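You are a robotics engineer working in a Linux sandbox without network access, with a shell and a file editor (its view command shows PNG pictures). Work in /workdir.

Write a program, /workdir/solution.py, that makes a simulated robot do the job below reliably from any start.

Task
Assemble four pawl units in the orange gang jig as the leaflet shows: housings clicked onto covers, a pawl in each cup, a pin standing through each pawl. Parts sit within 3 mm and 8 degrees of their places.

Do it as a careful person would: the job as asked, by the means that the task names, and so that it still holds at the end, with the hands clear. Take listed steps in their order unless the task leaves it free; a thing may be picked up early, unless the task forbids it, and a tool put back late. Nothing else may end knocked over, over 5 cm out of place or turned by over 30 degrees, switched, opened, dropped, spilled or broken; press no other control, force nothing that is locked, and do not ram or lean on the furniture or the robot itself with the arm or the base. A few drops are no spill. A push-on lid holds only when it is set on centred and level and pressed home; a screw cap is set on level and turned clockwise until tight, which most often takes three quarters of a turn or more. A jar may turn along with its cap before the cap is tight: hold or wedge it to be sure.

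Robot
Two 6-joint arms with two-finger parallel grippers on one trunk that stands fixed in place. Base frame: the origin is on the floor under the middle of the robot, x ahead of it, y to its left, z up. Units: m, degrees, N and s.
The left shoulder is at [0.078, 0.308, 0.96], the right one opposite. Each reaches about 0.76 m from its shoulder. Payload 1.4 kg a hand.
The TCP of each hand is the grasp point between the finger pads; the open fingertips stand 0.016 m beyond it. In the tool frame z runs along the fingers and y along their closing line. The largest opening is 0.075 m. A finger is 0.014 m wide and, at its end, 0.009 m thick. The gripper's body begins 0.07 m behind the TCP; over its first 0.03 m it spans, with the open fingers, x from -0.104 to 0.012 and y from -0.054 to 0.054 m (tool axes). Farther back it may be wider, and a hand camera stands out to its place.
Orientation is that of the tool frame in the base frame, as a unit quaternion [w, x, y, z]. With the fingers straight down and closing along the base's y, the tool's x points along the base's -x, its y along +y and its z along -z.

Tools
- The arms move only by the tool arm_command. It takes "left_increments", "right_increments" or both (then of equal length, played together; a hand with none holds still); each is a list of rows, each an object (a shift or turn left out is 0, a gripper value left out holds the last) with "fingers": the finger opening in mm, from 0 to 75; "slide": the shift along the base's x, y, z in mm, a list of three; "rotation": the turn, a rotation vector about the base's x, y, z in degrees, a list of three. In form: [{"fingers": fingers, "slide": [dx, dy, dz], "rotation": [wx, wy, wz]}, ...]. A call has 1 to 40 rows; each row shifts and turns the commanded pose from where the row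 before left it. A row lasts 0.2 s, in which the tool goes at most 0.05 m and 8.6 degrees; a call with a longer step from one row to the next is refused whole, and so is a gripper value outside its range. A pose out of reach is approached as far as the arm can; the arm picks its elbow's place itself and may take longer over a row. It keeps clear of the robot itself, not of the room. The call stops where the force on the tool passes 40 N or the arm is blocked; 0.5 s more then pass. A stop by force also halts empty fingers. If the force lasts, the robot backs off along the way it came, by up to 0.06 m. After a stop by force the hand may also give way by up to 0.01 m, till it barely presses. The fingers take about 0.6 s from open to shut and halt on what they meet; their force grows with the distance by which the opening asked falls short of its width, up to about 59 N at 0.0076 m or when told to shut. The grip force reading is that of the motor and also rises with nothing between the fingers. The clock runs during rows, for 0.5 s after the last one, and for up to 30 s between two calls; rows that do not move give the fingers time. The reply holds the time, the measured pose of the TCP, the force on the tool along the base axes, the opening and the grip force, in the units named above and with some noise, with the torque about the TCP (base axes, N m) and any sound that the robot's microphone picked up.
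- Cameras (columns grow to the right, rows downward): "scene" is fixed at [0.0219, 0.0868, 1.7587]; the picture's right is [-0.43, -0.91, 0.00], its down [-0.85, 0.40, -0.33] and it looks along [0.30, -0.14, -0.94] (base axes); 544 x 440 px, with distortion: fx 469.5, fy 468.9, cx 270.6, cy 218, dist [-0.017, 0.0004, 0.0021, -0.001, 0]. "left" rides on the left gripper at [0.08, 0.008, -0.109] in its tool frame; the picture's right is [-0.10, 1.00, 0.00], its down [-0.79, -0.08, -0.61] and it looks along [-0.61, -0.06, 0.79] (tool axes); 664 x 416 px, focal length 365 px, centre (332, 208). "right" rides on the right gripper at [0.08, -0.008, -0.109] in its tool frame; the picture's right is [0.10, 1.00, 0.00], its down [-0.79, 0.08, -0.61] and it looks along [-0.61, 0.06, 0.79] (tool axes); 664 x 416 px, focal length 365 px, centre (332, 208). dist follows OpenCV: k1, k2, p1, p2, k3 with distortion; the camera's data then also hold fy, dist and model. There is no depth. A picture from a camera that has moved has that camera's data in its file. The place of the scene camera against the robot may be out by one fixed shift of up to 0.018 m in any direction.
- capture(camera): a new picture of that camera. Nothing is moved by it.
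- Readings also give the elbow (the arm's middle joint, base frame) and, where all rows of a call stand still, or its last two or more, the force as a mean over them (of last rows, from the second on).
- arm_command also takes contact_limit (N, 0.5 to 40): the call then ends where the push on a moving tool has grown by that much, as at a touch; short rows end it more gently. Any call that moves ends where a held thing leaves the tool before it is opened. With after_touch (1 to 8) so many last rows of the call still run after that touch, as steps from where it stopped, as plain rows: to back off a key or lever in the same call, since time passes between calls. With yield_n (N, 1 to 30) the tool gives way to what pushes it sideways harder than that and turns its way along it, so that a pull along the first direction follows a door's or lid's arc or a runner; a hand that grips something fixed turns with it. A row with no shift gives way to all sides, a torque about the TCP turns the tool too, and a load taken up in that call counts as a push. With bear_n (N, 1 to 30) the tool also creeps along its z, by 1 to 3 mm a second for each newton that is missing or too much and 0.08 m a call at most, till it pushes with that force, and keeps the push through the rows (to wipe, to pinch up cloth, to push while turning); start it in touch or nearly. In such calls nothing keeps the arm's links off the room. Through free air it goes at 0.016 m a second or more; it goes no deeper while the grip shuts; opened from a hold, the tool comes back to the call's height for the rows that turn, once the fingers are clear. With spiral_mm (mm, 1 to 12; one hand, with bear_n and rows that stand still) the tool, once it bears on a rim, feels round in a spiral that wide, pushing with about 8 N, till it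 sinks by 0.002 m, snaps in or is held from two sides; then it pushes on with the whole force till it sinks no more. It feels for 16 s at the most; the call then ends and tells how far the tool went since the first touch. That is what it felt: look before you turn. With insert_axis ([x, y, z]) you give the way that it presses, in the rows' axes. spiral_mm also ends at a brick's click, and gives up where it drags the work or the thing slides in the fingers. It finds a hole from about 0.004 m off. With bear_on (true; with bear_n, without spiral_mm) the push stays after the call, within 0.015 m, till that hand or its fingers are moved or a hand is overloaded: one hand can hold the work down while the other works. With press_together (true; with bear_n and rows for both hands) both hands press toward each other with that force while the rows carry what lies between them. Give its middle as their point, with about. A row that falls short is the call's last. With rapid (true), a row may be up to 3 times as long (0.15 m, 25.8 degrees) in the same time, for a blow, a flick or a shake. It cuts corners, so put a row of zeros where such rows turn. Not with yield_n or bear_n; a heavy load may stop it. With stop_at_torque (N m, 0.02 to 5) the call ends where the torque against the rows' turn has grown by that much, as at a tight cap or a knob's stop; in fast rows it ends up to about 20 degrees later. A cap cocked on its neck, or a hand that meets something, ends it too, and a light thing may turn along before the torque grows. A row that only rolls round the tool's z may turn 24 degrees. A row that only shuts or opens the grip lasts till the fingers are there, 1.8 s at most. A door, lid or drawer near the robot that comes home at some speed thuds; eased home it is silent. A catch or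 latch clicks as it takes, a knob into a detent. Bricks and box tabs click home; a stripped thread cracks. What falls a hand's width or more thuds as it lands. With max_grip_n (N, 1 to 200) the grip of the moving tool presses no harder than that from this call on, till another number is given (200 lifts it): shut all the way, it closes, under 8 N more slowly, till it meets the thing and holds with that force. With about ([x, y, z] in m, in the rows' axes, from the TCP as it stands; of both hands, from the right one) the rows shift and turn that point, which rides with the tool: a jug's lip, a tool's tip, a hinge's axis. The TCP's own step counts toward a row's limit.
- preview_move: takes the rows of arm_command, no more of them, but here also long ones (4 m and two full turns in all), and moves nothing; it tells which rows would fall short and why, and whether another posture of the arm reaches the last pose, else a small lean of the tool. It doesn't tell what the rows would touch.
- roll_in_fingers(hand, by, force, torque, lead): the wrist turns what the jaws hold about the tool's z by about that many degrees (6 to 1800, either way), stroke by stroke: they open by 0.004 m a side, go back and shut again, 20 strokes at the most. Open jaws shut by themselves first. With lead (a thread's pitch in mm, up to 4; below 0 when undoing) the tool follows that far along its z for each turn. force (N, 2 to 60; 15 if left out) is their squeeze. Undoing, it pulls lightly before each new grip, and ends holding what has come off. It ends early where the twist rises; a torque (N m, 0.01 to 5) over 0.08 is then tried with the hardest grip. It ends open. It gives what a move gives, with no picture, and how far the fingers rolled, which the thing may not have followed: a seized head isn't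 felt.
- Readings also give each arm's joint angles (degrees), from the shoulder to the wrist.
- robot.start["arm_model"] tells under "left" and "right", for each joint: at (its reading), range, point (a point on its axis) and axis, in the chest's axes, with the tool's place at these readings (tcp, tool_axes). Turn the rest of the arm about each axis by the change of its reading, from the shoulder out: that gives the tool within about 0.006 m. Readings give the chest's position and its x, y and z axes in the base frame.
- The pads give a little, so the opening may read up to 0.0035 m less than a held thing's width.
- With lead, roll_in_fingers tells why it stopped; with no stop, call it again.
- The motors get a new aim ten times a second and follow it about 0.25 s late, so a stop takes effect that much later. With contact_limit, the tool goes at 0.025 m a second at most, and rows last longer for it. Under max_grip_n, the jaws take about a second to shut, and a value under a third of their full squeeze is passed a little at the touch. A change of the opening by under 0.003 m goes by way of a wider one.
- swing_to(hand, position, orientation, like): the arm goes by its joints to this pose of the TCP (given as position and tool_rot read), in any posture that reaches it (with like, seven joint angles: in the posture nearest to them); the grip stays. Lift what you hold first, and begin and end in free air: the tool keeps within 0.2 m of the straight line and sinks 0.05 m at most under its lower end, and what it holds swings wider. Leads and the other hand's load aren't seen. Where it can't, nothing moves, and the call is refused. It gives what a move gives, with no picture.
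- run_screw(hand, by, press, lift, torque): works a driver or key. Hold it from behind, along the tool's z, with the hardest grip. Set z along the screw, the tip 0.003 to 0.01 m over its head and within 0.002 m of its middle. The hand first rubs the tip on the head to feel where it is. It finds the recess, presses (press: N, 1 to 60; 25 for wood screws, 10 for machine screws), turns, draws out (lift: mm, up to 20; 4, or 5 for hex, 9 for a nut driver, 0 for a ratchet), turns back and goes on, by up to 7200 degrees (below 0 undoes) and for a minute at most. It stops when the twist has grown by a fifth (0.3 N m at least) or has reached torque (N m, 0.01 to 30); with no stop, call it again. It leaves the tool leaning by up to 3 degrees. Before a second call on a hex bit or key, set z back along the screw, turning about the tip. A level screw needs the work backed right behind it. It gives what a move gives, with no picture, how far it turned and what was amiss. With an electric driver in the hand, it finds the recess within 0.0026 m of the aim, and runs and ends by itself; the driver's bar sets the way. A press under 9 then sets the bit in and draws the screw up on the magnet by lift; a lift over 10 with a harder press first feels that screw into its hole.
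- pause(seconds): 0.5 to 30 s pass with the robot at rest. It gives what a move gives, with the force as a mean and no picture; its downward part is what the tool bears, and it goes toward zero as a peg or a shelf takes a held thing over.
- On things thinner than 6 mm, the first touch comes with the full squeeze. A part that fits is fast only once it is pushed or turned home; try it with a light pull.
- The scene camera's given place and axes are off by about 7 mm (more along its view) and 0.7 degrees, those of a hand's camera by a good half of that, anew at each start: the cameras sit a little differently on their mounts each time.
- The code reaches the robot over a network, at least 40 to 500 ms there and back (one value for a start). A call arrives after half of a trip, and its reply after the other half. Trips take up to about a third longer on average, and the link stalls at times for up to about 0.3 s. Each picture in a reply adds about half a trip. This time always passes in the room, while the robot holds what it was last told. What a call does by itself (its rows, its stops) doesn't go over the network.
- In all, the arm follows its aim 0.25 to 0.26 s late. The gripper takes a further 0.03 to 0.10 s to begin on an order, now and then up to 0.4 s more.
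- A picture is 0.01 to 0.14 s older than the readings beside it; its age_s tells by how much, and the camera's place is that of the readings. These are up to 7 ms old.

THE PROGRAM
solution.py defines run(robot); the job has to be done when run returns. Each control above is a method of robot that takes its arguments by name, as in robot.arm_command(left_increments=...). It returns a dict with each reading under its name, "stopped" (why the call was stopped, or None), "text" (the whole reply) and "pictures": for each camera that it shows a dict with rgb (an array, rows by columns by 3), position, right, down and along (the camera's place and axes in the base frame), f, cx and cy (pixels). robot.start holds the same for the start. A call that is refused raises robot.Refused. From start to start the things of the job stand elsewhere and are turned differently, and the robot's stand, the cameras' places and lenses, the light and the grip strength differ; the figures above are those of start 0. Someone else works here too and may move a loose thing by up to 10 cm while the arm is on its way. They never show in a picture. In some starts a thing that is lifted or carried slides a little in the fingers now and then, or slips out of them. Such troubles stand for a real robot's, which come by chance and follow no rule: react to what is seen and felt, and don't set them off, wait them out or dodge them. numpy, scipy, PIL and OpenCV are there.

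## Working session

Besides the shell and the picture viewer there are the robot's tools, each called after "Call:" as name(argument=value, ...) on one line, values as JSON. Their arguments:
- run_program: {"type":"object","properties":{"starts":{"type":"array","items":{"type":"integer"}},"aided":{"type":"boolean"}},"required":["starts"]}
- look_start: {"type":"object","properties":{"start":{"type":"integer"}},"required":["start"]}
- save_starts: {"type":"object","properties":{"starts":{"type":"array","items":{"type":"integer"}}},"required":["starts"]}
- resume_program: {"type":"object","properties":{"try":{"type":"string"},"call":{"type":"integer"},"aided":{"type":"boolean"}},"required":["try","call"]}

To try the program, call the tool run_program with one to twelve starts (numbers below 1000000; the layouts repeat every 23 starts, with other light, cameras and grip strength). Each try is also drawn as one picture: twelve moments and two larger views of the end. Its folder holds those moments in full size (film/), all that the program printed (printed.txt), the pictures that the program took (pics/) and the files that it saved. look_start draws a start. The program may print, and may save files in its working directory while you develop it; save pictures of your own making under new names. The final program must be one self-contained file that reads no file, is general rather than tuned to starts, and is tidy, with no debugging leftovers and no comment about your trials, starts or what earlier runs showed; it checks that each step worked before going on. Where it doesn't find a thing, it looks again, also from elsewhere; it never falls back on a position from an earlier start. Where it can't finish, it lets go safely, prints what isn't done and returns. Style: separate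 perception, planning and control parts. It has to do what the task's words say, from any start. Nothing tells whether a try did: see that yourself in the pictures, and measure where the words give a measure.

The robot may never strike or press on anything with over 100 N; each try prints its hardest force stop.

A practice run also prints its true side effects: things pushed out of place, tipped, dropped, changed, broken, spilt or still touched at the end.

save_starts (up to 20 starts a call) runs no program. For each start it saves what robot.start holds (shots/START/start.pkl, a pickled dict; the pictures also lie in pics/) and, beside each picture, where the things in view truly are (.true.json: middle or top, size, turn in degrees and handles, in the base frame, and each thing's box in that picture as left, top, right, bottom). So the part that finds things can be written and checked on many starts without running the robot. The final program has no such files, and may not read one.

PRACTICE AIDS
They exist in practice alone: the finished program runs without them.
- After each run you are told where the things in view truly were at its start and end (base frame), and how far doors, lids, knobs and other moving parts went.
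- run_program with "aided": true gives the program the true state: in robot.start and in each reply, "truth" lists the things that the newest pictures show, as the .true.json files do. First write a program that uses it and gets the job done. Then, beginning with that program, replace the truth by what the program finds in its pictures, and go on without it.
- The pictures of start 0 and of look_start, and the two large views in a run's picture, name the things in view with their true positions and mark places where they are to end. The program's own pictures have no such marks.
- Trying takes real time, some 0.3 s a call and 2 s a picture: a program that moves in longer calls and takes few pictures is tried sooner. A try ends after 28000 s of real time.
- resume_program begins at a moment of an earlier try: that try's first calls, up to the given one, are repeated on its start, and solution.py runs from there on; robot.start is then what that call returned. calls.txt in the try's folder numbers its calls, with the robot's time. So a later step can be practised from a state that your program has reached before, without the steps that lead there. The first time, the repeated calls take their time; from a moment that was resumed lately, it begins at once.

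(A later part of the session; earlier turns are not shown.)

```bash
cd /workdir && cat src/d_track.py
```

```text
# ============================================================================
# Perception
# ============================================================================

# Weights of red, green and blue; the least of their sums falls off toward the outside of each kind of edge.
CUES = {"white": [(0.1, 0.45, 0.45)], "orange": [(1, 0, 0)], "blue": [(0, 0, 1)], "dark": [(-0.2, -0.4, -0.4)],
        "grey": [(0.5, 0, -1), (-1, 0, 0.5)], "on orange": [(-1, 0, 0)], "any": [(0.33, 0.33, 0.33)],
        "neutral": [(1, 0, -1), (-1, 0, 1)], "pale": [(1, 0, 0), (0, 0, 1)],
        "finger": [(1, -0.7, -0.7), (-0.6, 0, 0.2)]}


class Values:
    """Estimated numbers."""

    def __init__(self, values):
        self.values = np.array(values, float)
        self.size = self.values.size

    def nudge(self, change):
        self.values = self.values + change.reshape(self.values.shape)


class Placed:
    """Something with an estimated pose."""

    size = 6

    def __init__(self, frame):
        self.pose = frame

    def nudge(self, change):
        self.pose = self.pose @ from_twist(change)


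class Body(Placed):
    """A thing of known shape. While a hand carries it, its pose is given in that camera's axes.

    A `loose` one may be moved by others, a `buried` one is out of sight, and `misses` counts the
    latest pictures in a row that should have shown it and did not.
    """

    buried, misses = False, 0

    def __init__(self, kind, frame, carrier=None):
        super().__init__(frame)
        self.kind, self.shape, self.carrier, self.loose = kind, shape_of(kind), carrier, kind in PARTS

    @property
    def small(self):
        return self.shape.radius < 20

    @property
    def least_share(self):
        """How much of its outline a picture must bear out to show it; a pin's shank is often too faint."""
        return 0.4 if self.loose and self.kind != "pin" else 0.24

    @property
    def middle(self):
        return apply(self.pose, self.shape.middle)


class Belief:
    """One joint Gaussian over the errors of all that is estimated."""

    def __init__(self):
        self.nodes, self.cov = [], np.zeros((0, 0))

    def span(self, *nodes):
        starts = dict(zip(self.nodes, np.cumsum([0] + [node.size for node in self.nodes])))
        return np.concatenate([starts[node] + np.arange(node.size) for node in nodes])

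    def of(self, *nodes):
        span = self.span(*nodes)
        return self.cov[np.ix_(span, span)]

    def tie(self, node, noise, parents=()):
        """Makes a node's error the sum of noise and of its parents' errors, each through a matrix."""
        if node not in self.nodes:
            self.nodes.append(node)
            self.cov = np.pad(self.cov, (0, node.size))
        rows, own = np.zeros((node.size, len(self.cov))), self.span(node)
        for parent, matrix in parents:
            rows[:, self.span(parent)] += matrix
        cross = rows @ self.cov
        self.cov[own], self.cov[:, own] = cross, cross.T
        self.cov[np.ix_(own, own)] = cross @ rows.T + noise

    def loosen(self, node, noise):
        self.tie(node, noise, [(node, np.eye(node.size))])

    def fade(self, node, kept, deviations):
        """Forgets all but a share of what is known of each of a node's values."""
        node.values = node.values * kept.reshape(node.values.shape)
        self.tie(node, np.diag(np.square(deviations) * (1 - kept ** 2)), [(node, np.diag(kept))])

    def drop(self, node):
        own = self.span(node)
        self.cov = np.delete(np.delete(self.cov, own, 0), own, 1)
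        self.nodes.remove(node)

    def update(self, nodes, information, pull):
        """Takes in a measurement of some nodes, given in information form."""
        span = self.span(*nodes)
        gain = self.cov[:, span] @ np.linalg.inv(np.eye(len(span)) + information @ self.of(*nodes))
        self.cov = self.cov - gain @ information @ self.cov[span]
        self.cov = (self.cov + self.cov.T) / 2
        nudge_all(self.nodes, gain @ pull)

    def measure(self, nodes, rows, residuals, deviations):
        weighted = np.transpose(rows) / np.square(deviations)
        self.update(nodes, weighted @ rows, weighted @ residuals)


def nudge_all(nodes, change):
    for node, part in zip(nodes, np.split(change, np.cumsum([node.size for node in nodes]))):
        node.nudge(part)


def camera_pose(picture):
    return pose(1000 * np.asarray(picture["position"], float),
                orthogonal(np.c_[picture["right"], picture["down"], picture["along"]]))


def tool_pose(reply, side):
    return pose(1000 * np.asarray(reply[side + "_position"], float),
                Rotation.from_quat(np.roll(reply[side + "_tool_rot"], -1)).as_matrix())


def joint_angles(reply, side):
    return np.delete(reply[side + "_joint angles"], 2) * DEG


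class Rig:
    """Where a hand and its camera truly are, given what the motors read.

    Each link is off its motor by an offset, a sag under load, a share of the gear's play and a
    remainder that wanders as the arm moves. Every picture refines these, and also the `bloom`:
    by how many pixels this camera shows each kind of edge too far out and, last, by how many
    millimetres the fingers are wider open than they read.
    """

    PLAY = 0.145 * DEG
    WANDER = np.array([0.08, 0.1, 0.1, 0.15, 0.15, 0.15]) * DEG

    def __init__(self, belief, start, side):
        self.belief, self.side, self.chain = belief, side, Chain(start, side)
        self.outward = np.sign(self.chain.points[0, 1])
        self.mount = inv(tool_pose(start, side)) @ camera_pose(start["pictures"][side])
        self.hand = Body("hand", inv(self.mount), side)
        self.errors = Values([np.zeros(6), np.zeros(6), (1, 0, 0, 0, 0.7, 0.7), np.zeros(6)])
        self.table, self.bloom = Values([740.0]), Values(np.zeros(len(CUES) + 1))
        self.angles, self.play = joint_angles(start, side), np.zeros(6)
        self.joints = self.chain.fitted(tool_pose(start, side), self.angles)
        self.held, self.grasp, self.sureness = None, None, 0.0
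        deviations = np.r_[np.full(6, 2 * DEG), np.full(6, 0.3 * DEG), np.full(6, 0.3), self.WANDER]
        belief.tie(self.errors, np.diag(deviations ** 2))
        belief.tie(self.table, np.diag([12.0 ** 2]))
        belief.tie(self.bloom, 0.35 ** 2 * np.eye(self.bloom.size))
        lever = adjoint(self.mount)
        belief.tie(self.hand, lever @ spread(4.5, 0.4) @ lever.T)
        self.open_to(1000 * start[side + "_width"])

    def open_to(self, width):
        self.width, self.hand.shape = width, shape_of("hand").opened(width)

    def read(self, reply):
        self.angles = joint_angles(reply, self.side)
        self.follow(tool_pose(reply, self.side))
        self.open_to(1000 * reply[self.side + "_width"])

    def follow(self, read_tool):
        joints = self.chain.fitted(read_tool, self.angles)
        travel = np.abs(joints - self.joints) / DEG
        self.joints, self.play = joints, self.play_at(joints)
        self.unsettle(np.exp(-travel / 3 - np.linalg.norm(travel) / 40))

    def unsettle(self, kept):
        """Forgets all but a share of what is known of the wandering remainder."""
        self.belief.fade(self.errors, np.r_[np.ones(18), np.broadcast_to(kept, 6)], np.tile(self.WANDER, 4))

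    def play_at(self, joints):
        return np.clip(self.play - (joints - self.joints), -self.PLAY, self.PLAY)

    def causes(self, joints):
        return np.array([np.ones(6), self.chain.loads(joints), self.play_at(joints), np.ones(6)])

    def links(self, joints):
        return joints + (self.errors.values * self.causes(joints)).sum(0)

    def tool(self, joints=None):
        return raised(self.chain.forward(self.links(self.joints if joints is None else joints)),
                      -self.table.values[0])

    def camera(self):
        return self.tool() @ inv(self.hand.pose)

    def camera_parents(self):
        """How the camera's pose hangs on what is estimated."""
        links = self.links(self.joints)
        points, axes = self.chain.screws(links)
        to_camera = adjoint(self.hand.pose @ inv(self.chain.forward(links)))
        by_link = to_camera @ np.c_[np.cross(points, axes), axes].T
        return [(self.errors, np.hstack([by_link * cause for cause in self.causes(self.joints)])),
                (self.table, -to_camera[:, 2:3]), (self.hand, -adjoint(self.hand.pose))]

    def rough_postures(self, tools):
        """What the motors would read with the hand at many poses, to within a degree."""
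        return self.chain.inverse(raised(tools, self.table.values[0])) + self.joints - self.links(self.joints)

    def rough_tools(self, postures):
        return raised(self.chain.forward(postures - self.joints + self.links(self.joints)), -self.table.values[0])

    def within_limits(self, tools):
        """Poses near the given ones that keep the joints off their limits; not a number beyond the arm's length."""
        low, high = self.chain.limits
        return self.rough_tools(np.clip(self.rough_postures(tools), low + 2.5 * DEG, high - 2.5 * DEG))

    def posture(self, tool):
        """What the motors will read once the hand has gone from here to this pose."""
        links, joints = self.chain.posture(raised(tool, self.table.values[0])), self.joints
        for _ in range(12):
            joints = joints + links - self.links(joints)
        return joints


def sample(image, pixels):
    pixels = np.asarray(pixels, np.float32)
    return cv2.remap(image, pixels[..., 0], pixels[..., 1], cv2.INTER_LINEAR, borderMode=cv2.BORDER_REPLICATE)


def ramp(values, low, high):
    return np.clip((values - low) / (high - low), 0, 1)


def surroundings(image):
    """An image with its small dark spots filled in."""
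    return cv2.morphologyEx(image, cv2.MORPH_CLOSE, np.ones((55, 55), np.uint8))


class View(Placed):
    """One picture of a hand's camera, with that camera's estimated pose."""

    def __init__(self, picture, rig):
        super().__init__(rig.camera())
        self.rig, self.rgb = rig, np.asarray(picture["rgb"], np.float32)
        self.focal = float(picture["f"])
        self.centre = np.array([picture["cx"], picture["cy"]], float) - 0.5
        self.limit = np.array([self.rgb.shape[1] - 1, 0.76 * self.rgb.shape[0]])
        self.clear = np.ones(self.rgb.shape[:2], bool)
        self.images, self.scores = {}, {}

    def pixels(self, points):
        """Projects points that are given in the camera's axes."""
        return points[..., :2] / np.maximum(points[..., 2:], 1) * self.focal + self.centre

    def project(self, points):
        return self.pixels(apply(inv(self.pose), points))

    def inside(self, pixels, margin=0):
        """Whether pixels lie in the part of the picture that the palm leaves free."""
        return np.all((pixels >= margin) & (pixels <= self.limit - margin), axis=-1)

    def shows(self, pixels):
        column, row = np.moveaxis(np.clip(pixels, 0, self.limit).astype(int), -1, 0)
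        return self.inside(pixels, 2) & self.clear[row, column]

    def to_camera(self, body):
        return body.pose if body.carrier else inv(self.pose) @ body.pose

    def mask_out(self, bodies):
        """Notes which pixels the hand and its load cover."""
        covered = np.zeros(self.rgb.shape[:2], np.uint8)
        for body in bodies:
            for corners in body.shape.lumps():
                outline = np.clip(self.pixels(apply(body.pose, corners)), -3000, 3000)
                cv2.fillConvexPoly(covered, cv2.convexHull(np.round(outline).astype(np.int32)), 1)
        self.clear = cv2.dilate(covered, np.ones((9, 9), np.uint8)) == 0

    def cue(self, name, blur=0):
        """A grey picture in which the named material is brighter than what lies around it."""
        if (name, blur) not in self.images:
            self.images[name, blur] = cv2.GaussianBlur(self.cue(name), (0, 0), blur) if blur \
                else np.min([self.rgb @ weights for weights in np.float32(CUES[name])], axis=0)
        return self.images[name, blur]

    def material(self, name):
        """A picture that steps up by about one where the named material begins."""
        if (name, "material") not in self.images:
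            colours = cv2.GaussianBlur(self.rgb, (0, 0), 0.7) + 4
            red, green, blue = np.moveaxis(colours, -1, 0)
            if name == "orange":
                image = ramp(red / green, 1.25, 1.5) * ramp(red, 35, 60)
            elif name == "white":
                image = np.log(np.maximum(colours.min(-1), 50))
            elif name == "blue":
                table = (green > 1.2 * red) & (blue > 0.95 * green) & (blue < 1.4 * green) & (green > 40)
                cast = np.median((blue / green)[table]) if table.any() else 1.15
                image = ramp(blue / green / cast, 1.08, 1.22) * ramp(blue, 45, 70)
            else:
                tint = np.clip(np.maximum(blue - 0.75 * red, red - 1.2 * blue), 0, 120)
                teal = np.log(green / red)
                teal -= np.median(teal[~self.clear])
                table = surroundings(teal)
                image = np.maximum(ramp(tint / (surroundings(tint) + 1), 0.36, 0.22),
                                   ramp(table, 0.08, 0.14) * ramp(teal / np.maximum(table, 0.1), 0.45, 0.25))
                image *= ramp(red / blue, 1.9, 1.6) * ramp(blue, 150, 115)
            self.images[name, "material"] = image.astype(np.float32)
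        return self.images[name, "material"]


def first_met(view, points, bodies, beyond=False):
    """The number of the first body on the sight line to each point (in the camera's axes), or past it; else -1."""
    rays, met = unit(points), np.full(len(points), -1)
    far = np.linalg.norm(points, axis=1) + 500 * beyond
    for number, body in enumerate(bodies):
        frame = view.to_camera(body)
        middle, back = apply(frame, body.shape.middle), inv(frame)
        near = np.nonzero(middle @ middle - (rays @ middle) ** 2 < body.shape.radius ** 2)[0]
        if len(near):
            distances = body.shape.meets(back[:3, 3], rays[near] @ back[:3, :3].T, far[near])
            met[near[distances < far[near]]], far[near] = number, distances
    return met


class Edges:
    """The edge samples of one body that a view shows, about one to three pixels."""

    def __init__(self, view, body, others):
        self.view, self.body = view, body
        shape, frame = body.shape, view.to_camera(body)
        back = frame[:3, :3].T
        points, first, second = apply(frame, shape.points), shape.first @ back, shape.second @ back
        facing_first, facing_second = (first * points).sum(1) < 0, (second * points).sum(1) < 0
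        across = np.cross(unit(points), shape.tangents @ back)
        extent = np.linalg.norm(across, axis=1) * shape.length * view.focal / np.maximum(points[:, 2], 1)
        usable = np.where(shape.rim, facing_second, facing_first != facing_second)
        usable &= (points[:, 2] > 15) & view.inside(view.pixels(points), 4)
        index = np.nonzero(usable)[0]
        index = index[np.diff(np.r_[0, np.cumsum(extent[index])] // (1.5 if body.small else 3)) > 0]
        points, rim, across = points[index], shape.rim[index, None], unit(across[index])
        flank = np.where(rim, shape.first[index] * (1, 1, 0) @ back, first[index] + second[index])
        across *= np.sign((across * flank).sum(1))[:, None]
        lift = 1.3 * shape.voxel
        outer = points + lift * np.where(rim, unit(flank) / 2 + second[index], across)
        keep = first_met(view, outer - lift / 2 * unit(points), [body]) < 0
        keep[keep] = first_met(view, outer[keep] - 1.5 * unit(points[keep]), others) < 0
        if shape.shade:
            beside, outline = points + np.maximum(1.5 * lift, 0.004 * points[:, 2:]) * across, keep & ~rim[:, 0]
            unlike = np.array([other.shape.shade != shape.shade for other in (body, *others)] + [True])
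            keep[outline] = unlike[first_met(view, beside[outline], (body, *others), beyond=True)]
        if keep.any() and not body.carrier:
            keep[keep] = view.shows(view.pixels(points[keep]))
        self.index, self.across = index[keep], across[keep] @ back.T
        self.extent = np.maximum(extent[self.index], 1.5 if body.small else 3)
        self.cues = shape.cues[self.index]
        self.project()

    def project(self):
        """Projects the samples anew; `rows` gives their shift in pixels per twist of the body and bloom."""
        view, shape, frame = self.view, self.body.shape, self.view.to_camera(self.body)
        rotation = frame[:3, :3]
        local = shape.points[self.index]
        points = apply(frame, local)
        self.pixels, self.depth = view.pixels(points), points[:, 2]
        along = view.pixels(points + 0.1 * shape.tangents[self.index] @ rotation.T) - self.pixels
        outward = view.pixels(points + 0.1 * self.across @ rotation.T) - self.pixels
        normals = unit(along[:, ::-1] * (1, -1))
        self.normals = normals * np.where((normals * outward).sum(1) < 0, -1, 1)[:, None]
        scaled = self.normals * view.focal / points[:, 2:]
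        by_point = np.c_[scaled, -(scaled * points[:, :2]).sum(1) / self.depth] @ rotation
        self.rows = np.c_[by_point, np.cross(local, by_point), self.cues[:, None] == np.array(list(CUES)),
                          (self.cues == "finger") * np.sign(local[:, 1]) * by_point[:, 1] / 2]
        self.pixels += (self.rows[:, 6:] @ view.rig.bloom.values)[:, None] * self.normals

    def greys(self, pixels, blur=0):
        """Each sample's cue at a row of pixels."""
        greys = np.zeros(pixels.shape[:2], np.float32)
        for cue in set(self.cues):
            greys[self.cues == cue] = sample(self.view.cue(cue, blur), pixels[self.cues == cue])
        return greys

    def slide(self, deviation):
        """Offsets along the normals after the one shift of the whole outline that suits the picture best."""
        steps = np.linspace(-3, 3, 2 * int(min(2 * deviation, 16)) + 1) * deviation
        shifts = grid(steps, steps)
        gain = np.median(self.depth) / self.depth
        blur = 1 if deviation < 10 else 2
        pixels = self.pixels[:, None] + gain[:, None, None] * shifts
        inner, outer = (self.greys(pixels + k * blur * self.normals[:, None], blur) for k in (-1.5, 1.5))
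        step = np.clip(8 * (inner - outer) / (np.abs(inner) + np.abs(outer) + 50), -1, 1)
        step[self.cues == "any"] = np.abs(step[self.cues == "any"]) / 2
        merit = self.extent @ step / self.extent.sum() - 0.012 * (shifts ** 2).sum(1) / deviation ** 2
        return gain * (self.normals @ shifts[merit.argmax()]), np.full(len(gain), ramp(merit.max(), 0.1, 0.5))

    def search(self, reach):
        """Offset in pixels along the normal, and strength, of the likeliest edge at each sample."""
        reach = np.broadcast_to(reach, len(self.index))[:, None]
        half = int(2 * reach.max()) + 6
        offsets = np.arange(-half, half + 1) * 0.5
        line = self.pixels[:, None] + offsets[:, None] * self.normals[:, None]
        sideways = (self.normals[:, ::-1] * (1, -1) * np.minimum(self.extent / 3, 1.5)[:, None])[:, None]
        profile = sum(self.greys(line + k * sideways) for k in (-1, 0, 1)) / 3
        slope = -2 * ndimage.gaussian_filter1d(profile, 1.2, axis=1, order=1)
        slope[self.cues == "any"] = np.abs(slope[self.cues == "any"])
        contrast = slope / (np.abs(ndimage.gaussian_filter1d(profile, 3, axis=1)) + 25)
        peak = (slope >= np.roll(slope, 1, 1)) & (slope > np.roll(slope, -1, 1)) & (np.abs(offsets) <= reach)
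        merit = (peak & self.view.inside(line, 1)) * np.sqrt(np.clip(contrast, 0, 0.4)) \
            * np.exp(-(offsets / reach) ** 2)
        rows, best = np.arange(len(line)), np.clip(merit.argmax(1), 1, 2 * half - 1)
        before, at, after = (slope[rows, best + k] for k in (-1, 0, 1))
        fine = np.clip((before - after) / np.minimum(before - 2 * at + after, -1e-6) / 2, -1, 1)
        return offsets[best] + fine / 2, ramp(contrast[rows, best], 0.025, 0.095) * (merit[rows, best] > 0)

    def agreement(self):
        """The length of edge, in pixels, that the picture bears out, and the length that it should."""
        offsets, strength = self.search(2.0)
        return np.array([np.minimum(1, 2 * strength) * np.exp(-(offsets / 1.2) ** 2) @ self.extent,
                         self.extent.sum()])


class Fit:
    """Trial poses for views and bodies, under which the bodies' edges lie on the pictures'.

    `shares` tells for each body how much of its visible edge was found, `lengths` how long that edge is.
    """

    REACHES = (9, 7, 5, 3.5, 2.5, 2, 2)

    def __init__(self, scene, views, bodies, first_guess=()):
        self.belief = scene.belief
        self.nodes = [*views, *bodies, *dict.fromkeys(view.rig.bloom for view in views)]
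        self.prior = self.belief.of(*self.nodes)
        self.state = np.r_[first_guess, np.zeros(len(self.prior) - len(first_guess))]
        self.information, self.pull = np.zeros_like(self.prior), np.zeros(len(self.prior))
        saved, edges = [dict(vars(node)) for node in self.nodes], []
        nudge_all(self.nodes, self.state)
        for step, reach in enumerate(self.REACHES):
            if step in (0, 3):
                edges = [Edges(view, body, scene.others(view, body)) for view in views for body in bodies]
                edges = [edge for edge in edges if len(edge.index) >= 6]
            self._solve([self._measure(edge, reach, slide=step == 0) for edge in edges], reach)
            self._restore(saved)
            nudge_all(self.nodes, self.state)
            for edge in edges:
                edge.project()
        totals = {body: sum((e.agreement() for e in edges if e.body is body), np.zeros(2)) for body in bodies}
        self.lengths = {body: length for body, (_, length) in totals.items()}
        self.shares = {body: found / max(length, 1) for body, (found, length) in totals.items()}
        self.poses = {body: body.pose for body in bodies}
        self._restore(saved)

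    def _restore(self, saved):
        for node, fields in zip(self.nodes, saved):
            vars(node).update(fields)

    def _measure(self, edges, reach, slide):
        starts = dict(zip(self.nodes, np.cumsum([0] + [node.size for node in self.nodes])))
        bloom = edges.view.rig.bloom
        link = np.zeros((6 + bloom.size, len(self.state)))
        link[:6, starts[edges.body] + np.arange(6)] = np.eye(6)
        link[6:, starts[bloom] + np.arange(bloom.size)] = np.eye(bloom.size)
        if not edges.body.carrier:
            link[:6, starts[edges.view] + np.arange(6)] = -adjoint(inv(edges.view.to_camera(edges.body)))
        deviations = np.sqrt(np.abs((edges.rows @ (link @ self.prior @ link.T) * edges.rows).sum(1)))
        typical = np.percentile(deviations, 70)
        offsets, strength = edges.slide(min(typical, 20)) if slide and typical > 2 \
            else edges.search(np.clip(3 * deviations, 2.5, max(reach, 2.5)))
        weights = strength * edges.extent / 3 / max(1.0, edges.extent.sum() / 600) ** 0.5
        pixel = np.median(edges.depth) / edges.view.focal
        slop = np.diag(np.r_[[pixel] * 3, [pixel / edges.body.shape.radius] * 3, np.ones(bloom.size)] ** 2) / 16
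        return link, edges.rows, offsets + edges.rows @ link @ self.state, weights, slop, slide and typical > 2

    def _solve(self, measurements, reach):
        """Robust least squares; `slop` keeps any one outline from counting as exact."""
        for scale in reach * np.array([0.6, 0.4, 0.3, 0.25]):
            self.information, self.pull = np.zeros_like(self.prior), np.zeros(len(self.prior))
            for link, rows, offsets, weights, slop, slid in measurements:
                misfit = (offsets - rows @ link @ self.state) / scale * (not slid)
                weighted = rows.T * (weights / (1 + misfit ** 2) ** 2 / max(0.5, reach / 4) ** 2)
                soft = link.T @ np.linalg.inv(np.eye(len(link)) + weighted @ rows @ slop * (100 if slid else 1))
                self.information += soft @ weighted @ rows @ link
                self.pull += soft @ weighted @ offsets
            self.state = self.prior @ np.linalg.solve(np.eye(len(self.state)) + self.information @ self.prior,
                                                      self.pull)

    def commit(self):
        self.belief.update(self.nodes, self.information, self.pull)
```

```bash
cd /workdir && cat src/e_scene.py src/f_small.py
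```

```text
class Scene:
    """All that is known of the table and of the two hands."""

    def __init__(self, start):
        self.belief, self.bodies, self.views = Belief(), [], []
        self.rigs = {side: Rig(self.belief, start, side) for side in SIDES}

    def all(self, *kinds):
        return [body for body in self.bodies if body.kind in kinds]

    def one(self, kind):
        return next(iter(self.all(kind)), None)

    def standing(self):
        return [body for body in self.bodies if not body.carrier]

    def others(self, view, body):
        """The bodies that may hide this one in a view, or show behind it."""
        carried = (view.rig.hand, view.rig.held) if body.carrier else ()
        return [other for other in (*carried, *self.standing()) if other not in (body, None) and other.kind != "leaflet"]

    def put(self, body, frame, noise, parents=()):
        """Gives a body a new pose, whose error hangs on those of the parents."""
        body.pose = frame
        self.belief.tie(body, noise, parents)
        if body not in self.bodies:
            self.bodies.append(body)

    def put_on(self, body, support, relative, noise):
        self.put(body, support.pose @ relative, noise, [(support, adjoint(inv(relative)))])

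    def put_seen(self, body, frame, view, noise):
        """Enters a body at the height of `frame` on the sight line from a view."""
        to_world = np.kron(np.eye(2), frame[:3, :3])
        ray = frame[:3, 3] - view.pose[:3, 3]
        level = np.diag([1.0, 1, 1, 0, 0, 1])
        level[:3, 2] -= ray / ray[2]
        self.put(body, frame, to_world.T @ noise @ to_world,
                 [(view, to_world.T @ level @ to_world @ adjoint(inv(frame) @ view.pose))])

    def forget(self, body):
        self.bodies.remove(body)
        self.belief.drop(body)

    def bench(self):
        """The near right and far left corner of the bench; a cautious guess while the rack is unknown."""
        rack = self.one("rack")
        return np.add(BENCH, rack.pose[:2, 3]) if rack else np.array([(300, -450), (900, 450)])

    def grab(self, rig, body, grasp):
        """Moves a body into the hand, whose pads have centred it and squared it up."""
        frame, pinch = inv(rig.camera()) @ body.pose @ grasp.pose @ inv(grasp.settled), grasp.pinch
        parents = [(node, -adjoint(inv(frame)) @ matrix) for node, matrix in rig.camera_parents()]
        self.put(body, frame, np.zeros((6, 6)), [(body, np.eye(6)), *parents])
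        body.carrier, rig.held, rig.grasp, rig.sureness = rig.side, body, grasp, 1.0
        self.stir(rig, (0.3, 2, 0.2), (2, 1.5, 2.5))
        self.belief.loosen(body, spread(0, (0, 0, 4 * (body.kind == "pawl"))))
        in_hand = inv(rig.hand.pose) @ body.pose
        closing = in_hand[1, :3]
        square = np.array([AHEAD, LEFT] if abs(closing[2]) > 0.7 else [UP])
        rows = np.vstack([np.r_[closing, np.cross(pinch, closing)], np.c_[0 * square, np.cross(square, closing)]])
        self.belief.measure([body, rig.hand], np.c_[rows, -rows @ adjoint(inv(in_hand))],
                            -np.r_[apply(in_hand, pinch)[1], square @ closing], [0.2] + [0.8 * DEG] * len(square))

    def stir(self, rig, shift, angle):
        """Allows that the held body has moved by so much, in the tool's axes, about where it is pinched."""
        body = rig.held
        lever = adjoint(pose(rig.grasp.pinch, (inv(body.pose) @ rig.hand.pose)[:3, :3]))
        self.belief.loosen(body, lever @ spread(shift, angle) @ lever.T)

    def let_go(self, rig, shift, angle):
        """Leaves the held body where the hand has it, give or take so much."""
        body, rig.held = rig.held, None
        parents = [(node, adjoint(inv(body.pose)) @ matrix) for node, matrix in rig.camera_parents()]
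        self.put(body, rig.camera() @ body.pose, spread(shift, angle), [(body, np.eye(6)), *parents])
        body.carrier = None

    def observe(self, side, picture):
        """Takes a picture in: first the fingers or what they hold, then all that stands in view."""
        rig = self.rigs[side]
        rig.follow(camera_pose(picture) @ inv(rig.mount))
        view = View(picture, rig)
        self.belief.tie(view, spread(0.1, 0.02), rig.camera_parents())
        self.views.append(view)
        if len(self.views) > 16:
            self.belief.drop(self.views.pop(0))
        if rig.held:
            self.track_load(view)
        else:
            self.track_hand(view)
        view.mask_out([body for body in (rig.hand, rig.held) if body])
        self.track(view, [body for body in self.standing() if worth_tracking(view, body)])
        return view

    def track(self, view, bodies):
        """Fits bodies to a view, leaving out those that the picture doesn't bear out."""
        while bodies:
            fit = Fit(self, [view], bodies)
            view.scores.update({body: (fit.shares[body], fit.lengths[body]) for body in bodies})
            kept = [body for body in bodies if fit.shares[body] > body.least_share]
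            if not any(fit.lengths[body] for body in bodies if body not in kept):
                fit.commit()
                break
            bodies = kept
        for body, (share, length) in view.scores.items():
            if length > (50 if body.small else 130):
                body.misses = body.misses + 1 if share < body.least_share else 0

    def track_hand(self, view):
        """Fits the fingers; while their place is open to doubt, from several starting points."""
        rig, hand = view.rig, view.rig.hand
        self.belief.fade(rig.bloom, np.r_[np.ones(len(CUES)), 0], 0.6)
        doubt = np.sqrt(np.diag(self.belief.of(hand))[:2])
        shifts = grid((-1, 0, 1), (-1, 0, 1)) * doubt if doubt.min() > 1 else np.zeros((1, 2))
        fit = max((Fit(self, [view], [hand], np.r_[np.zeros(6), shift]) for shift in shifts),
                  key=lambda fit: fit.shares[hand])
        view.scores[hand] = fit.shares[hand], fit.lengths[hand]
        if fit.shares[hand] > 0.62:
            fit.commit()

    def track_load(self, view):
        """Fits what the hand holds; where that fits badly, tries whether it has slid or turned in the fingers."""
        rig, body = view.rig, view.rig.held
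        start, cov, pinch = body.pose, self.belief.cov.copy(), pose(rig.grasp.pinch)
        closing = (inv(start) @ rig.hand.pose)[:3, 1]

        def tried(shift, spin=0, swing=0):
            body.pose, self.belief.cov = start, cov.copy()
            self.stir(rig, (shift, shift / 8, shift), (shift, 4 * shift, shift))
            body.pose = start @ pinch @ pose(rotation=rot(swing * DEG * closing) @ turn(UP, spin * DEG)) @ inv(pinch)
            self.belief.loosen(body, spread(0, (0, 0, 5 * shift * (body.kind == "pawl"))))
            fit = Fit(self, [view], [body])
            return fit.shares[body] - shift / 20 - abs(swing) / 300, fit, body.pose, self.belief.cov

        trials = [tried(0)]
        if trials[0][0] < 0.9 * rig.sureness:
            trials.append(tried(0.7))
        if max(trial[0] for trial in trials) < max(0.75 * rig.sureness, 0.45):
            spins = range(-45, 46, 15) if body.kind == "pawl" else [0]
            swings = [0] if body.kind == "pin" else (-16, 0, 16)
            trials += [tried(1.5, spin, swing) for spin, swing in grid(spins, swings)]
        length = trials[0][1].lengths[body]
        _, fit, frame, best_cov = max(trials, key=lambda trial: trial[0] * min(trial[1].lengths[body], length))
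        view.scores[body] = fit.shares[body], fit.lengths[body]
        body.pose, self.belief.cov = start, cov
        if fit.shares[body] > 0.45:
            body.pose, self.belief.cov = frame, best_cov
            fit.commit()
            rig.sureness = (rig.sureness + fit.shares[body]) / 2

    def adopt(self, views, guesses, least_share, least_length):
        """Enters the best of some guesses (kind, pose, noise) at one new body, if the views bear it out."""
        def tried(kind, frame, noise):
            body = Body(kind, frame)
            self.put_seen(body, frame, views[-1], noise)
            return body, Fit(self, views, [body])

        merits = []
        for guess in guesses:
            body, fit = tried(*guess)
            good = fit.shares[body] > least_share and fit.lengths[body] > least_length
            merits.append(good * fit.shares[body] * fit.lengths[body] ** 0.25)
            self.forget(body)
        if max(merits, default=0) == 0:
            return None
        body, fit = tried(*guesses[np.argmax(merits)])
        fit.commit()
        views[-1].scores[body] = fit.shares[body], fit.lengths[body]
        return body


def worth_tracking(view, body):
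    middle = apply(inv(view.pose), body.middle)
    reach = 260 if body.small else 520
    return body.kind != "leaflet" and not body.buried and 20 < middle[2] and np.linalg.norm(middle) < reach + body.shape.radius \
        and view.inside(view.pixels(middle), -body.shape.radius * view.focal / middle[2])


def outline_field(views, material, height, cell):
    """The directions in which a material begins, on a level plane, and the plane's points."""
    xs, ys = np.arange(130, 860, cell), np.arange(-680, 680, cell)
    points = np.stack([*np.meshgrid(xs, ys, indexing="ij"), np.full((len(xs), len(ys)), height)], -1)
    total, count = 0, 0
    for view in views:
        pixels = view.project(points)
        seen = view.shows(pixels) & (np.linalg.norm(points - view.pose[:3, 3], axis=-1) < 640)
        level = sample(view.material(material), pixels)
        slope = np.stack([ndimage.gaussian_filter(level, 1.2, order=order) for order in ((1, 0), (0, 1))], -1)
        total = total + slope / (np.linalg.norm(slope, axis=-1, keepdims=True) + 0.04) * seen[..., None]
        count = count + seen
    return (total / np.maximum(count, 1)[..., None]).astype(np.float32), points


def find_outlines(views, kind, material, height, cell, yaws, least):
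    """Yields places where the pictures show a shape's outline, best first, each as its likeliest poses."""
    field, points = outline_field(views, material, height, cell)
    shape = shape_of(kind)
    rim = shape.rim & (shape.cues == material) & (np.abs(shape.points[:, 2] - height) < 7)
    half = int(np.linalg.norm(shape.points[rim, :2], axis=1).max() / cell) + 2
    padded, scores = np.pad(field, ((half, half), (half, half), (0, 0))), []
    for rotation in turn(UP, yaws * DEG):
        stencil = np.zeros((2 * half + 1, 2 * half + 1, 2), np.float32)
        cells = np.round(shape.points[rim] @ rotation[:2].T / cell).astype(int) + half
        np.add.at(stencil, tuple(cells.T), -shape.first[rim] @ rotation[:2].T * shape.length[rim, None])
        scores.append(cv2.matchTemplate(padded, stencil, cv2.TM_CCORR) / shape.length[rim].sum())
    scores = np.array(scores)
    for _ in range(6):
        if scores.max() < least:
            return
        place = np.unravel_index(scores.argmax(), scores.shape)[1:]
        near = np.linalg.norm(points - points[place], axis=-1) < 45
        local, frames = scores[:, near], []
        for _ in range(2):
            k, cell_index = np.unravel_index(local.argmax(), local.shape)
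            frames.append(flat_pose(*points[near][cell_index, :2], 0, yaws[k]))
            local[np.abs((yaws - yaws[k] + 180) % 360 - 180) < 25] = -1
        scores[:, near] = -1
        yield frames


def is_taken(scene, point, margin):
    """Whether a point on the table lies near the middle of a known shell, or under a fixture."""
    return any(np.linalg.norm((body.middle - point)[:2]) < 45 for body in scene.all("cover", "housing")
               if not body.carrier) or \
        any(body.shape.distance(apply(inv(body.pose), point)) < margin
            for body in scene.all("jig", "strip", "rack", "leaflet"))


def discover(scene, view):
    """Looks in one view for the fixtures, covers and housings that are still unknown."""
    def on_table(shift, angle):
        return spread((shift, shift, 0.2), (0.15, 0.15, angle))

    if not scene.one("jig"):
        for frames in find_outlines([view], "jig", "orange", PLATE, 6, np.arange(-45, 45, 5), 0.4):
            guesses = [("jig", frames[0] @ flat_pose(0, 0, 0, yaw), on_table(6, 3)) for yaw in (0, 90, 180, 270)]
            if scene.adopt([view], guesses, 0.6, 900):
                break
    if not (scene.one("strip") and scene.one("rack")):
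        for frames in find_outlines([view], "strip", "blue", 7, 3, np.arange(-90, 90, 4), 0.55):
            if not is_taken(scene, frames[0][:3, 3], 30):
                scene.adopt([view], [(kind, frames[0], on_table(4, 3)) for kind in ("strip", "rack")
                                     if not scene.one(kind)], 0.6, 200)
    if len(scene.all("cover", "housing")) < 2 * len(STATIONS):
        for like, height, least in (("cover", 17, 0.55), ("housing", 9, 0.3)):
            for frames in find_outlines([view], like, "white", height, 2.5, np.arange(-180, 180, 10), least):
                if not is_taken(scene, frames[0][:3, 3], 15):
                    scene.adopt([view], [(kind, frame, on_table(4, 6))
                                         for kind in ("cover", "housing") for frame in frames], 0.65, 130)


def discover_leaflet(scene, views):
    for frames in find_outlines(views, "leaflet", "white", 1, 5, np.arange(-30, 31, 3), 0.35):
        if frames[0][0, 3] > 450:
            scene.put(Body("leaflet", frames[0]), frames[0], spread(5, 2))
            return


def dark_spots(scene, views, centre, reach):
    """Points around `centre` that look dark in every view that shows them, likeliest first."""
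    points = np.stack(np.meshgrid(*(centre[k] + np.arange(-reach, reach, 2.0) for k in (0, 1)),
                                  centre[2] + np.arange(-6, 11, 4), indexing="ij"), -1)
    points = points.reshape(len(points), -1, 3)
    votes, count = 0, 0
    for view in views:
        pixels = view.project(points)
        seen = view.shows(pixels)
        votes = votes + seen * np.log(sample(cv2.GaussianBlur(view.material("grey"), (0, 0), 5), pixels) + 0.05)
        count = count + seen
    darkness = np.exp(votes / np.maximum(count, 1)) * (count >= 2)
    points, darkness = points[darkness > 0.45], darkness[darkness > 0.45]
    for body in scene.standing():
        local = apply(inv(body.pose), points)
        if body.kind in ("strip", "rack"):
            darkness[np.hypot(local[:, 0] - BOLT[0], np.abs(local[:, 1]) - BOLT[1]) < 5] = 0
        else:
            distances = body.shape.distance(local)
            darkness *= (distances > (5 if body.kind == "pawl" else 1)) * np.where(distances < 12, 0.6, 1)
    while darkness.any():
        spot = points[darkness.argmax()]
        darkness[np.linalg.norm(points - spot, axis=1) < 9] = 0
        yield spot


def tangent_planes(view, spot):
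    """Outward normals of the planes through the camera that touch the dark blob at a spot."""
    centre, radius = view.project(spot), 14 * view.focal / apply(inv(view.pose), spot)[2]
    rows, columns = np.indices(view.clear.shape)
    near = np.hypot(columns - centre[0], rows - centre[1]) < radius
    labels = ndimage.label(near & view.clear & (view.material("grey") > 0.5))[0]
    label = view.shows(centre) and labels[int(centre[1]), int(centre[0])]
    if not label:
        return np.zeros((0, 3))
    blob, directions = np.argwhere(labels == label)[:, ::-1], circle(0, 0, 1)
    touches = blob[(blob @ directions.T).argmax(0)] + 0.5 * directions
    normals = np.c_[directions, -((touches - view.centre) * directions).sum(1) / view.focal]
    return unit(normals[view.shows(touches + 2 * directions)]) @ view.pose[:3, :3].T


@functools.cache
def all_rotations():
    heights = np.linspace(1, -1, 330)
    leans = turn(UP, 2.39996 * np.arange(330)) @ turn(LEFT, np.arccos(heights))
    return (leans[:, None] @ turn(UP, np.arange(0, 360, 10) * DEG)).reshape(-1, 3, 3)


def pawl_poses(views, spot, count=7):
    """The distinct poses of a pawl whose silhouettes best fill the dark blobs at a spot."""
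    planes = [tangent_planes(view, spot) for view in views]
    if sum(len(normals) > 10 for normals in planes) < 2:
        return []
    normals = np.vstack(planes)
    levels = np.concatenate([own @ (view.pose[:3, 3] - spot) for own, view in zip(planes, views)])
    rotations, corners = all_rotations(), shape_of("pawl").corners
    corners = corners[ConvexHull(corners).vertices]
    gaps = levels - functools.reduce(np.maximum, (rotations @ corner @ normals.T for corner in corners))
    rows, weights = np.c_[normals, np.ones(len(normals))], np.ones_like(gaps)
    for _ in range(3):
        normal_matrix = (weights @ (rows[:, :, None] * rows[:, None]).reshape(-1, 16)).reshape(-1, 4, 4)
        shifts = np.linalg.solve(normal_matrix + np.diag([0.01, 0.01, 0.01, 5]), ((weights * gaps) @ rows)[..., None])
        weights = 1 / (1 + (gaps - shifts[..., 0] @ rows.T) ** 2 / 0.5)
    merit, frames = weights.mean(1), []
    while len(frames) < count and merit.max() > 0.55:
        best = merit.argmax()
        frames.append(pose(spot + shifts[best, :3, 0], rotations[best]))
        merit[(rotations * rotations[best]).sum((1, 2)) > 1 + 2 * np.cos(30 * DEG)] = 0
    return frames


def discover_pawls(scene, views, centre, reach):
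    """Enters the unknown pawls that some close views show around a point."""
    if len(views) < 2:
        return []
    found = []
    for spot in itertools.islice(dark_spots(scene, views, centre, reach), 14):
        if len(scene.all("pawl")) >= len(STATIONS) or any(np.linalg.norm(p.middle - spot) < 11 for p in found):
            continue
        rough = scene.adopt(views, [("pawl", frame, spread(1, 7)) for frame in pawl_poses(views, spot)], 0.45, 100)
        if rough:
            scene.forget(rough)
            pawl = scene.adopt(views, [("pawl", rough.pose @ flat_pose(0, 0, 0, spin), spread(0.8, 7))
                                       for spin in (0, 120, 240)], 0.7, 100)
            if pawl and any(np.linalg.norm(p.middle - pawl.middle) < 6 for p in scene.all("pawl") if p is not pawl):
                scene.forget(pawl)
            elif pawl:
                settle_flat(scene, pawl)
                found.append(pawl)
    return found


def discover_pins(scene, views):
    """Enters the unknown pins that some close views show standing in the rack."""
    for frame in scene.one("rack").pose @ pose(grid([0], SLOTS, [RACK_FLOOR])):
        if views and all(apart(pin.pose, frame)[0] > 10 for pin in scene.all("pin")):
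            scene.adopt(views, [("pin", frame, spread(0.4, (1.5, 1.5, 0)))], 0.3, 40)


def dropped_poses(kind, frame, seat):
    """Groups of guesses, likelier first, at how a part has come to rest that was let go at `frame` over its seat."""
    relative = inv(seat) @ frame
    x, y, yaw = *relative[:2, 3], yaw_of(relative)
    leans = [turn(UP, way * DEG) @ turn(LEFT, lean * DEG) @ turn(UP, (yaw - way) * DEG)
             for way, lean in grid(range(0, 360, 30), (16, 33))]
    if kind == "pawl":
        corners = shape_of(kind).corners
        groups = [[flat_pose(x / 2, y / 2, 0, yaw + spin) for spin in (0, -14, 14)],
                  [flat_pose(0, 0, 0, yaw + spin) for spin in range(0, 360, 20)]
                  + [pose(-2 * lean[:, 2] * (1, 1, 0) - (corners @ lean[2]).min() * UP, lean) for lean in leans]]
    elif kind == "pin":
        floor = SEATS["pawl"] - SEATS["pin"]
        groups = [[np.eye(4), flat_pose(x, y, floor)], [pose(floor * UP - 6 * lean[:, 2] * (1, 1, 0), lean) for lean in leans]]
    else:
        groups = [[relative, np.eye(4)], [flat_pose(x, y, z, yaw + spin) for z, spin in grid((0, 6, 12, 20), (-12, 0, 12))]]
    return [seat @ np.array(group) for group in groups]


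def settle_flat(scene, body):
    """Takes a body that looks nearly level to be level, and one that is nearly on the table to be on it."""
    if tilt_of(body.pose) < 9:
        up = body.pose[2, :3]
        scene.belief.measure([body], np.eye(6)[3:5], np.cross(UP, up)[:2], np.full(2, DEG))
        if abs(body.pose[2, 3]) < 2:
            scene.belief.measure([body], np.r_[up, 0, 0, 0][None], -body.pose[2:3, 3], [0.15])
```

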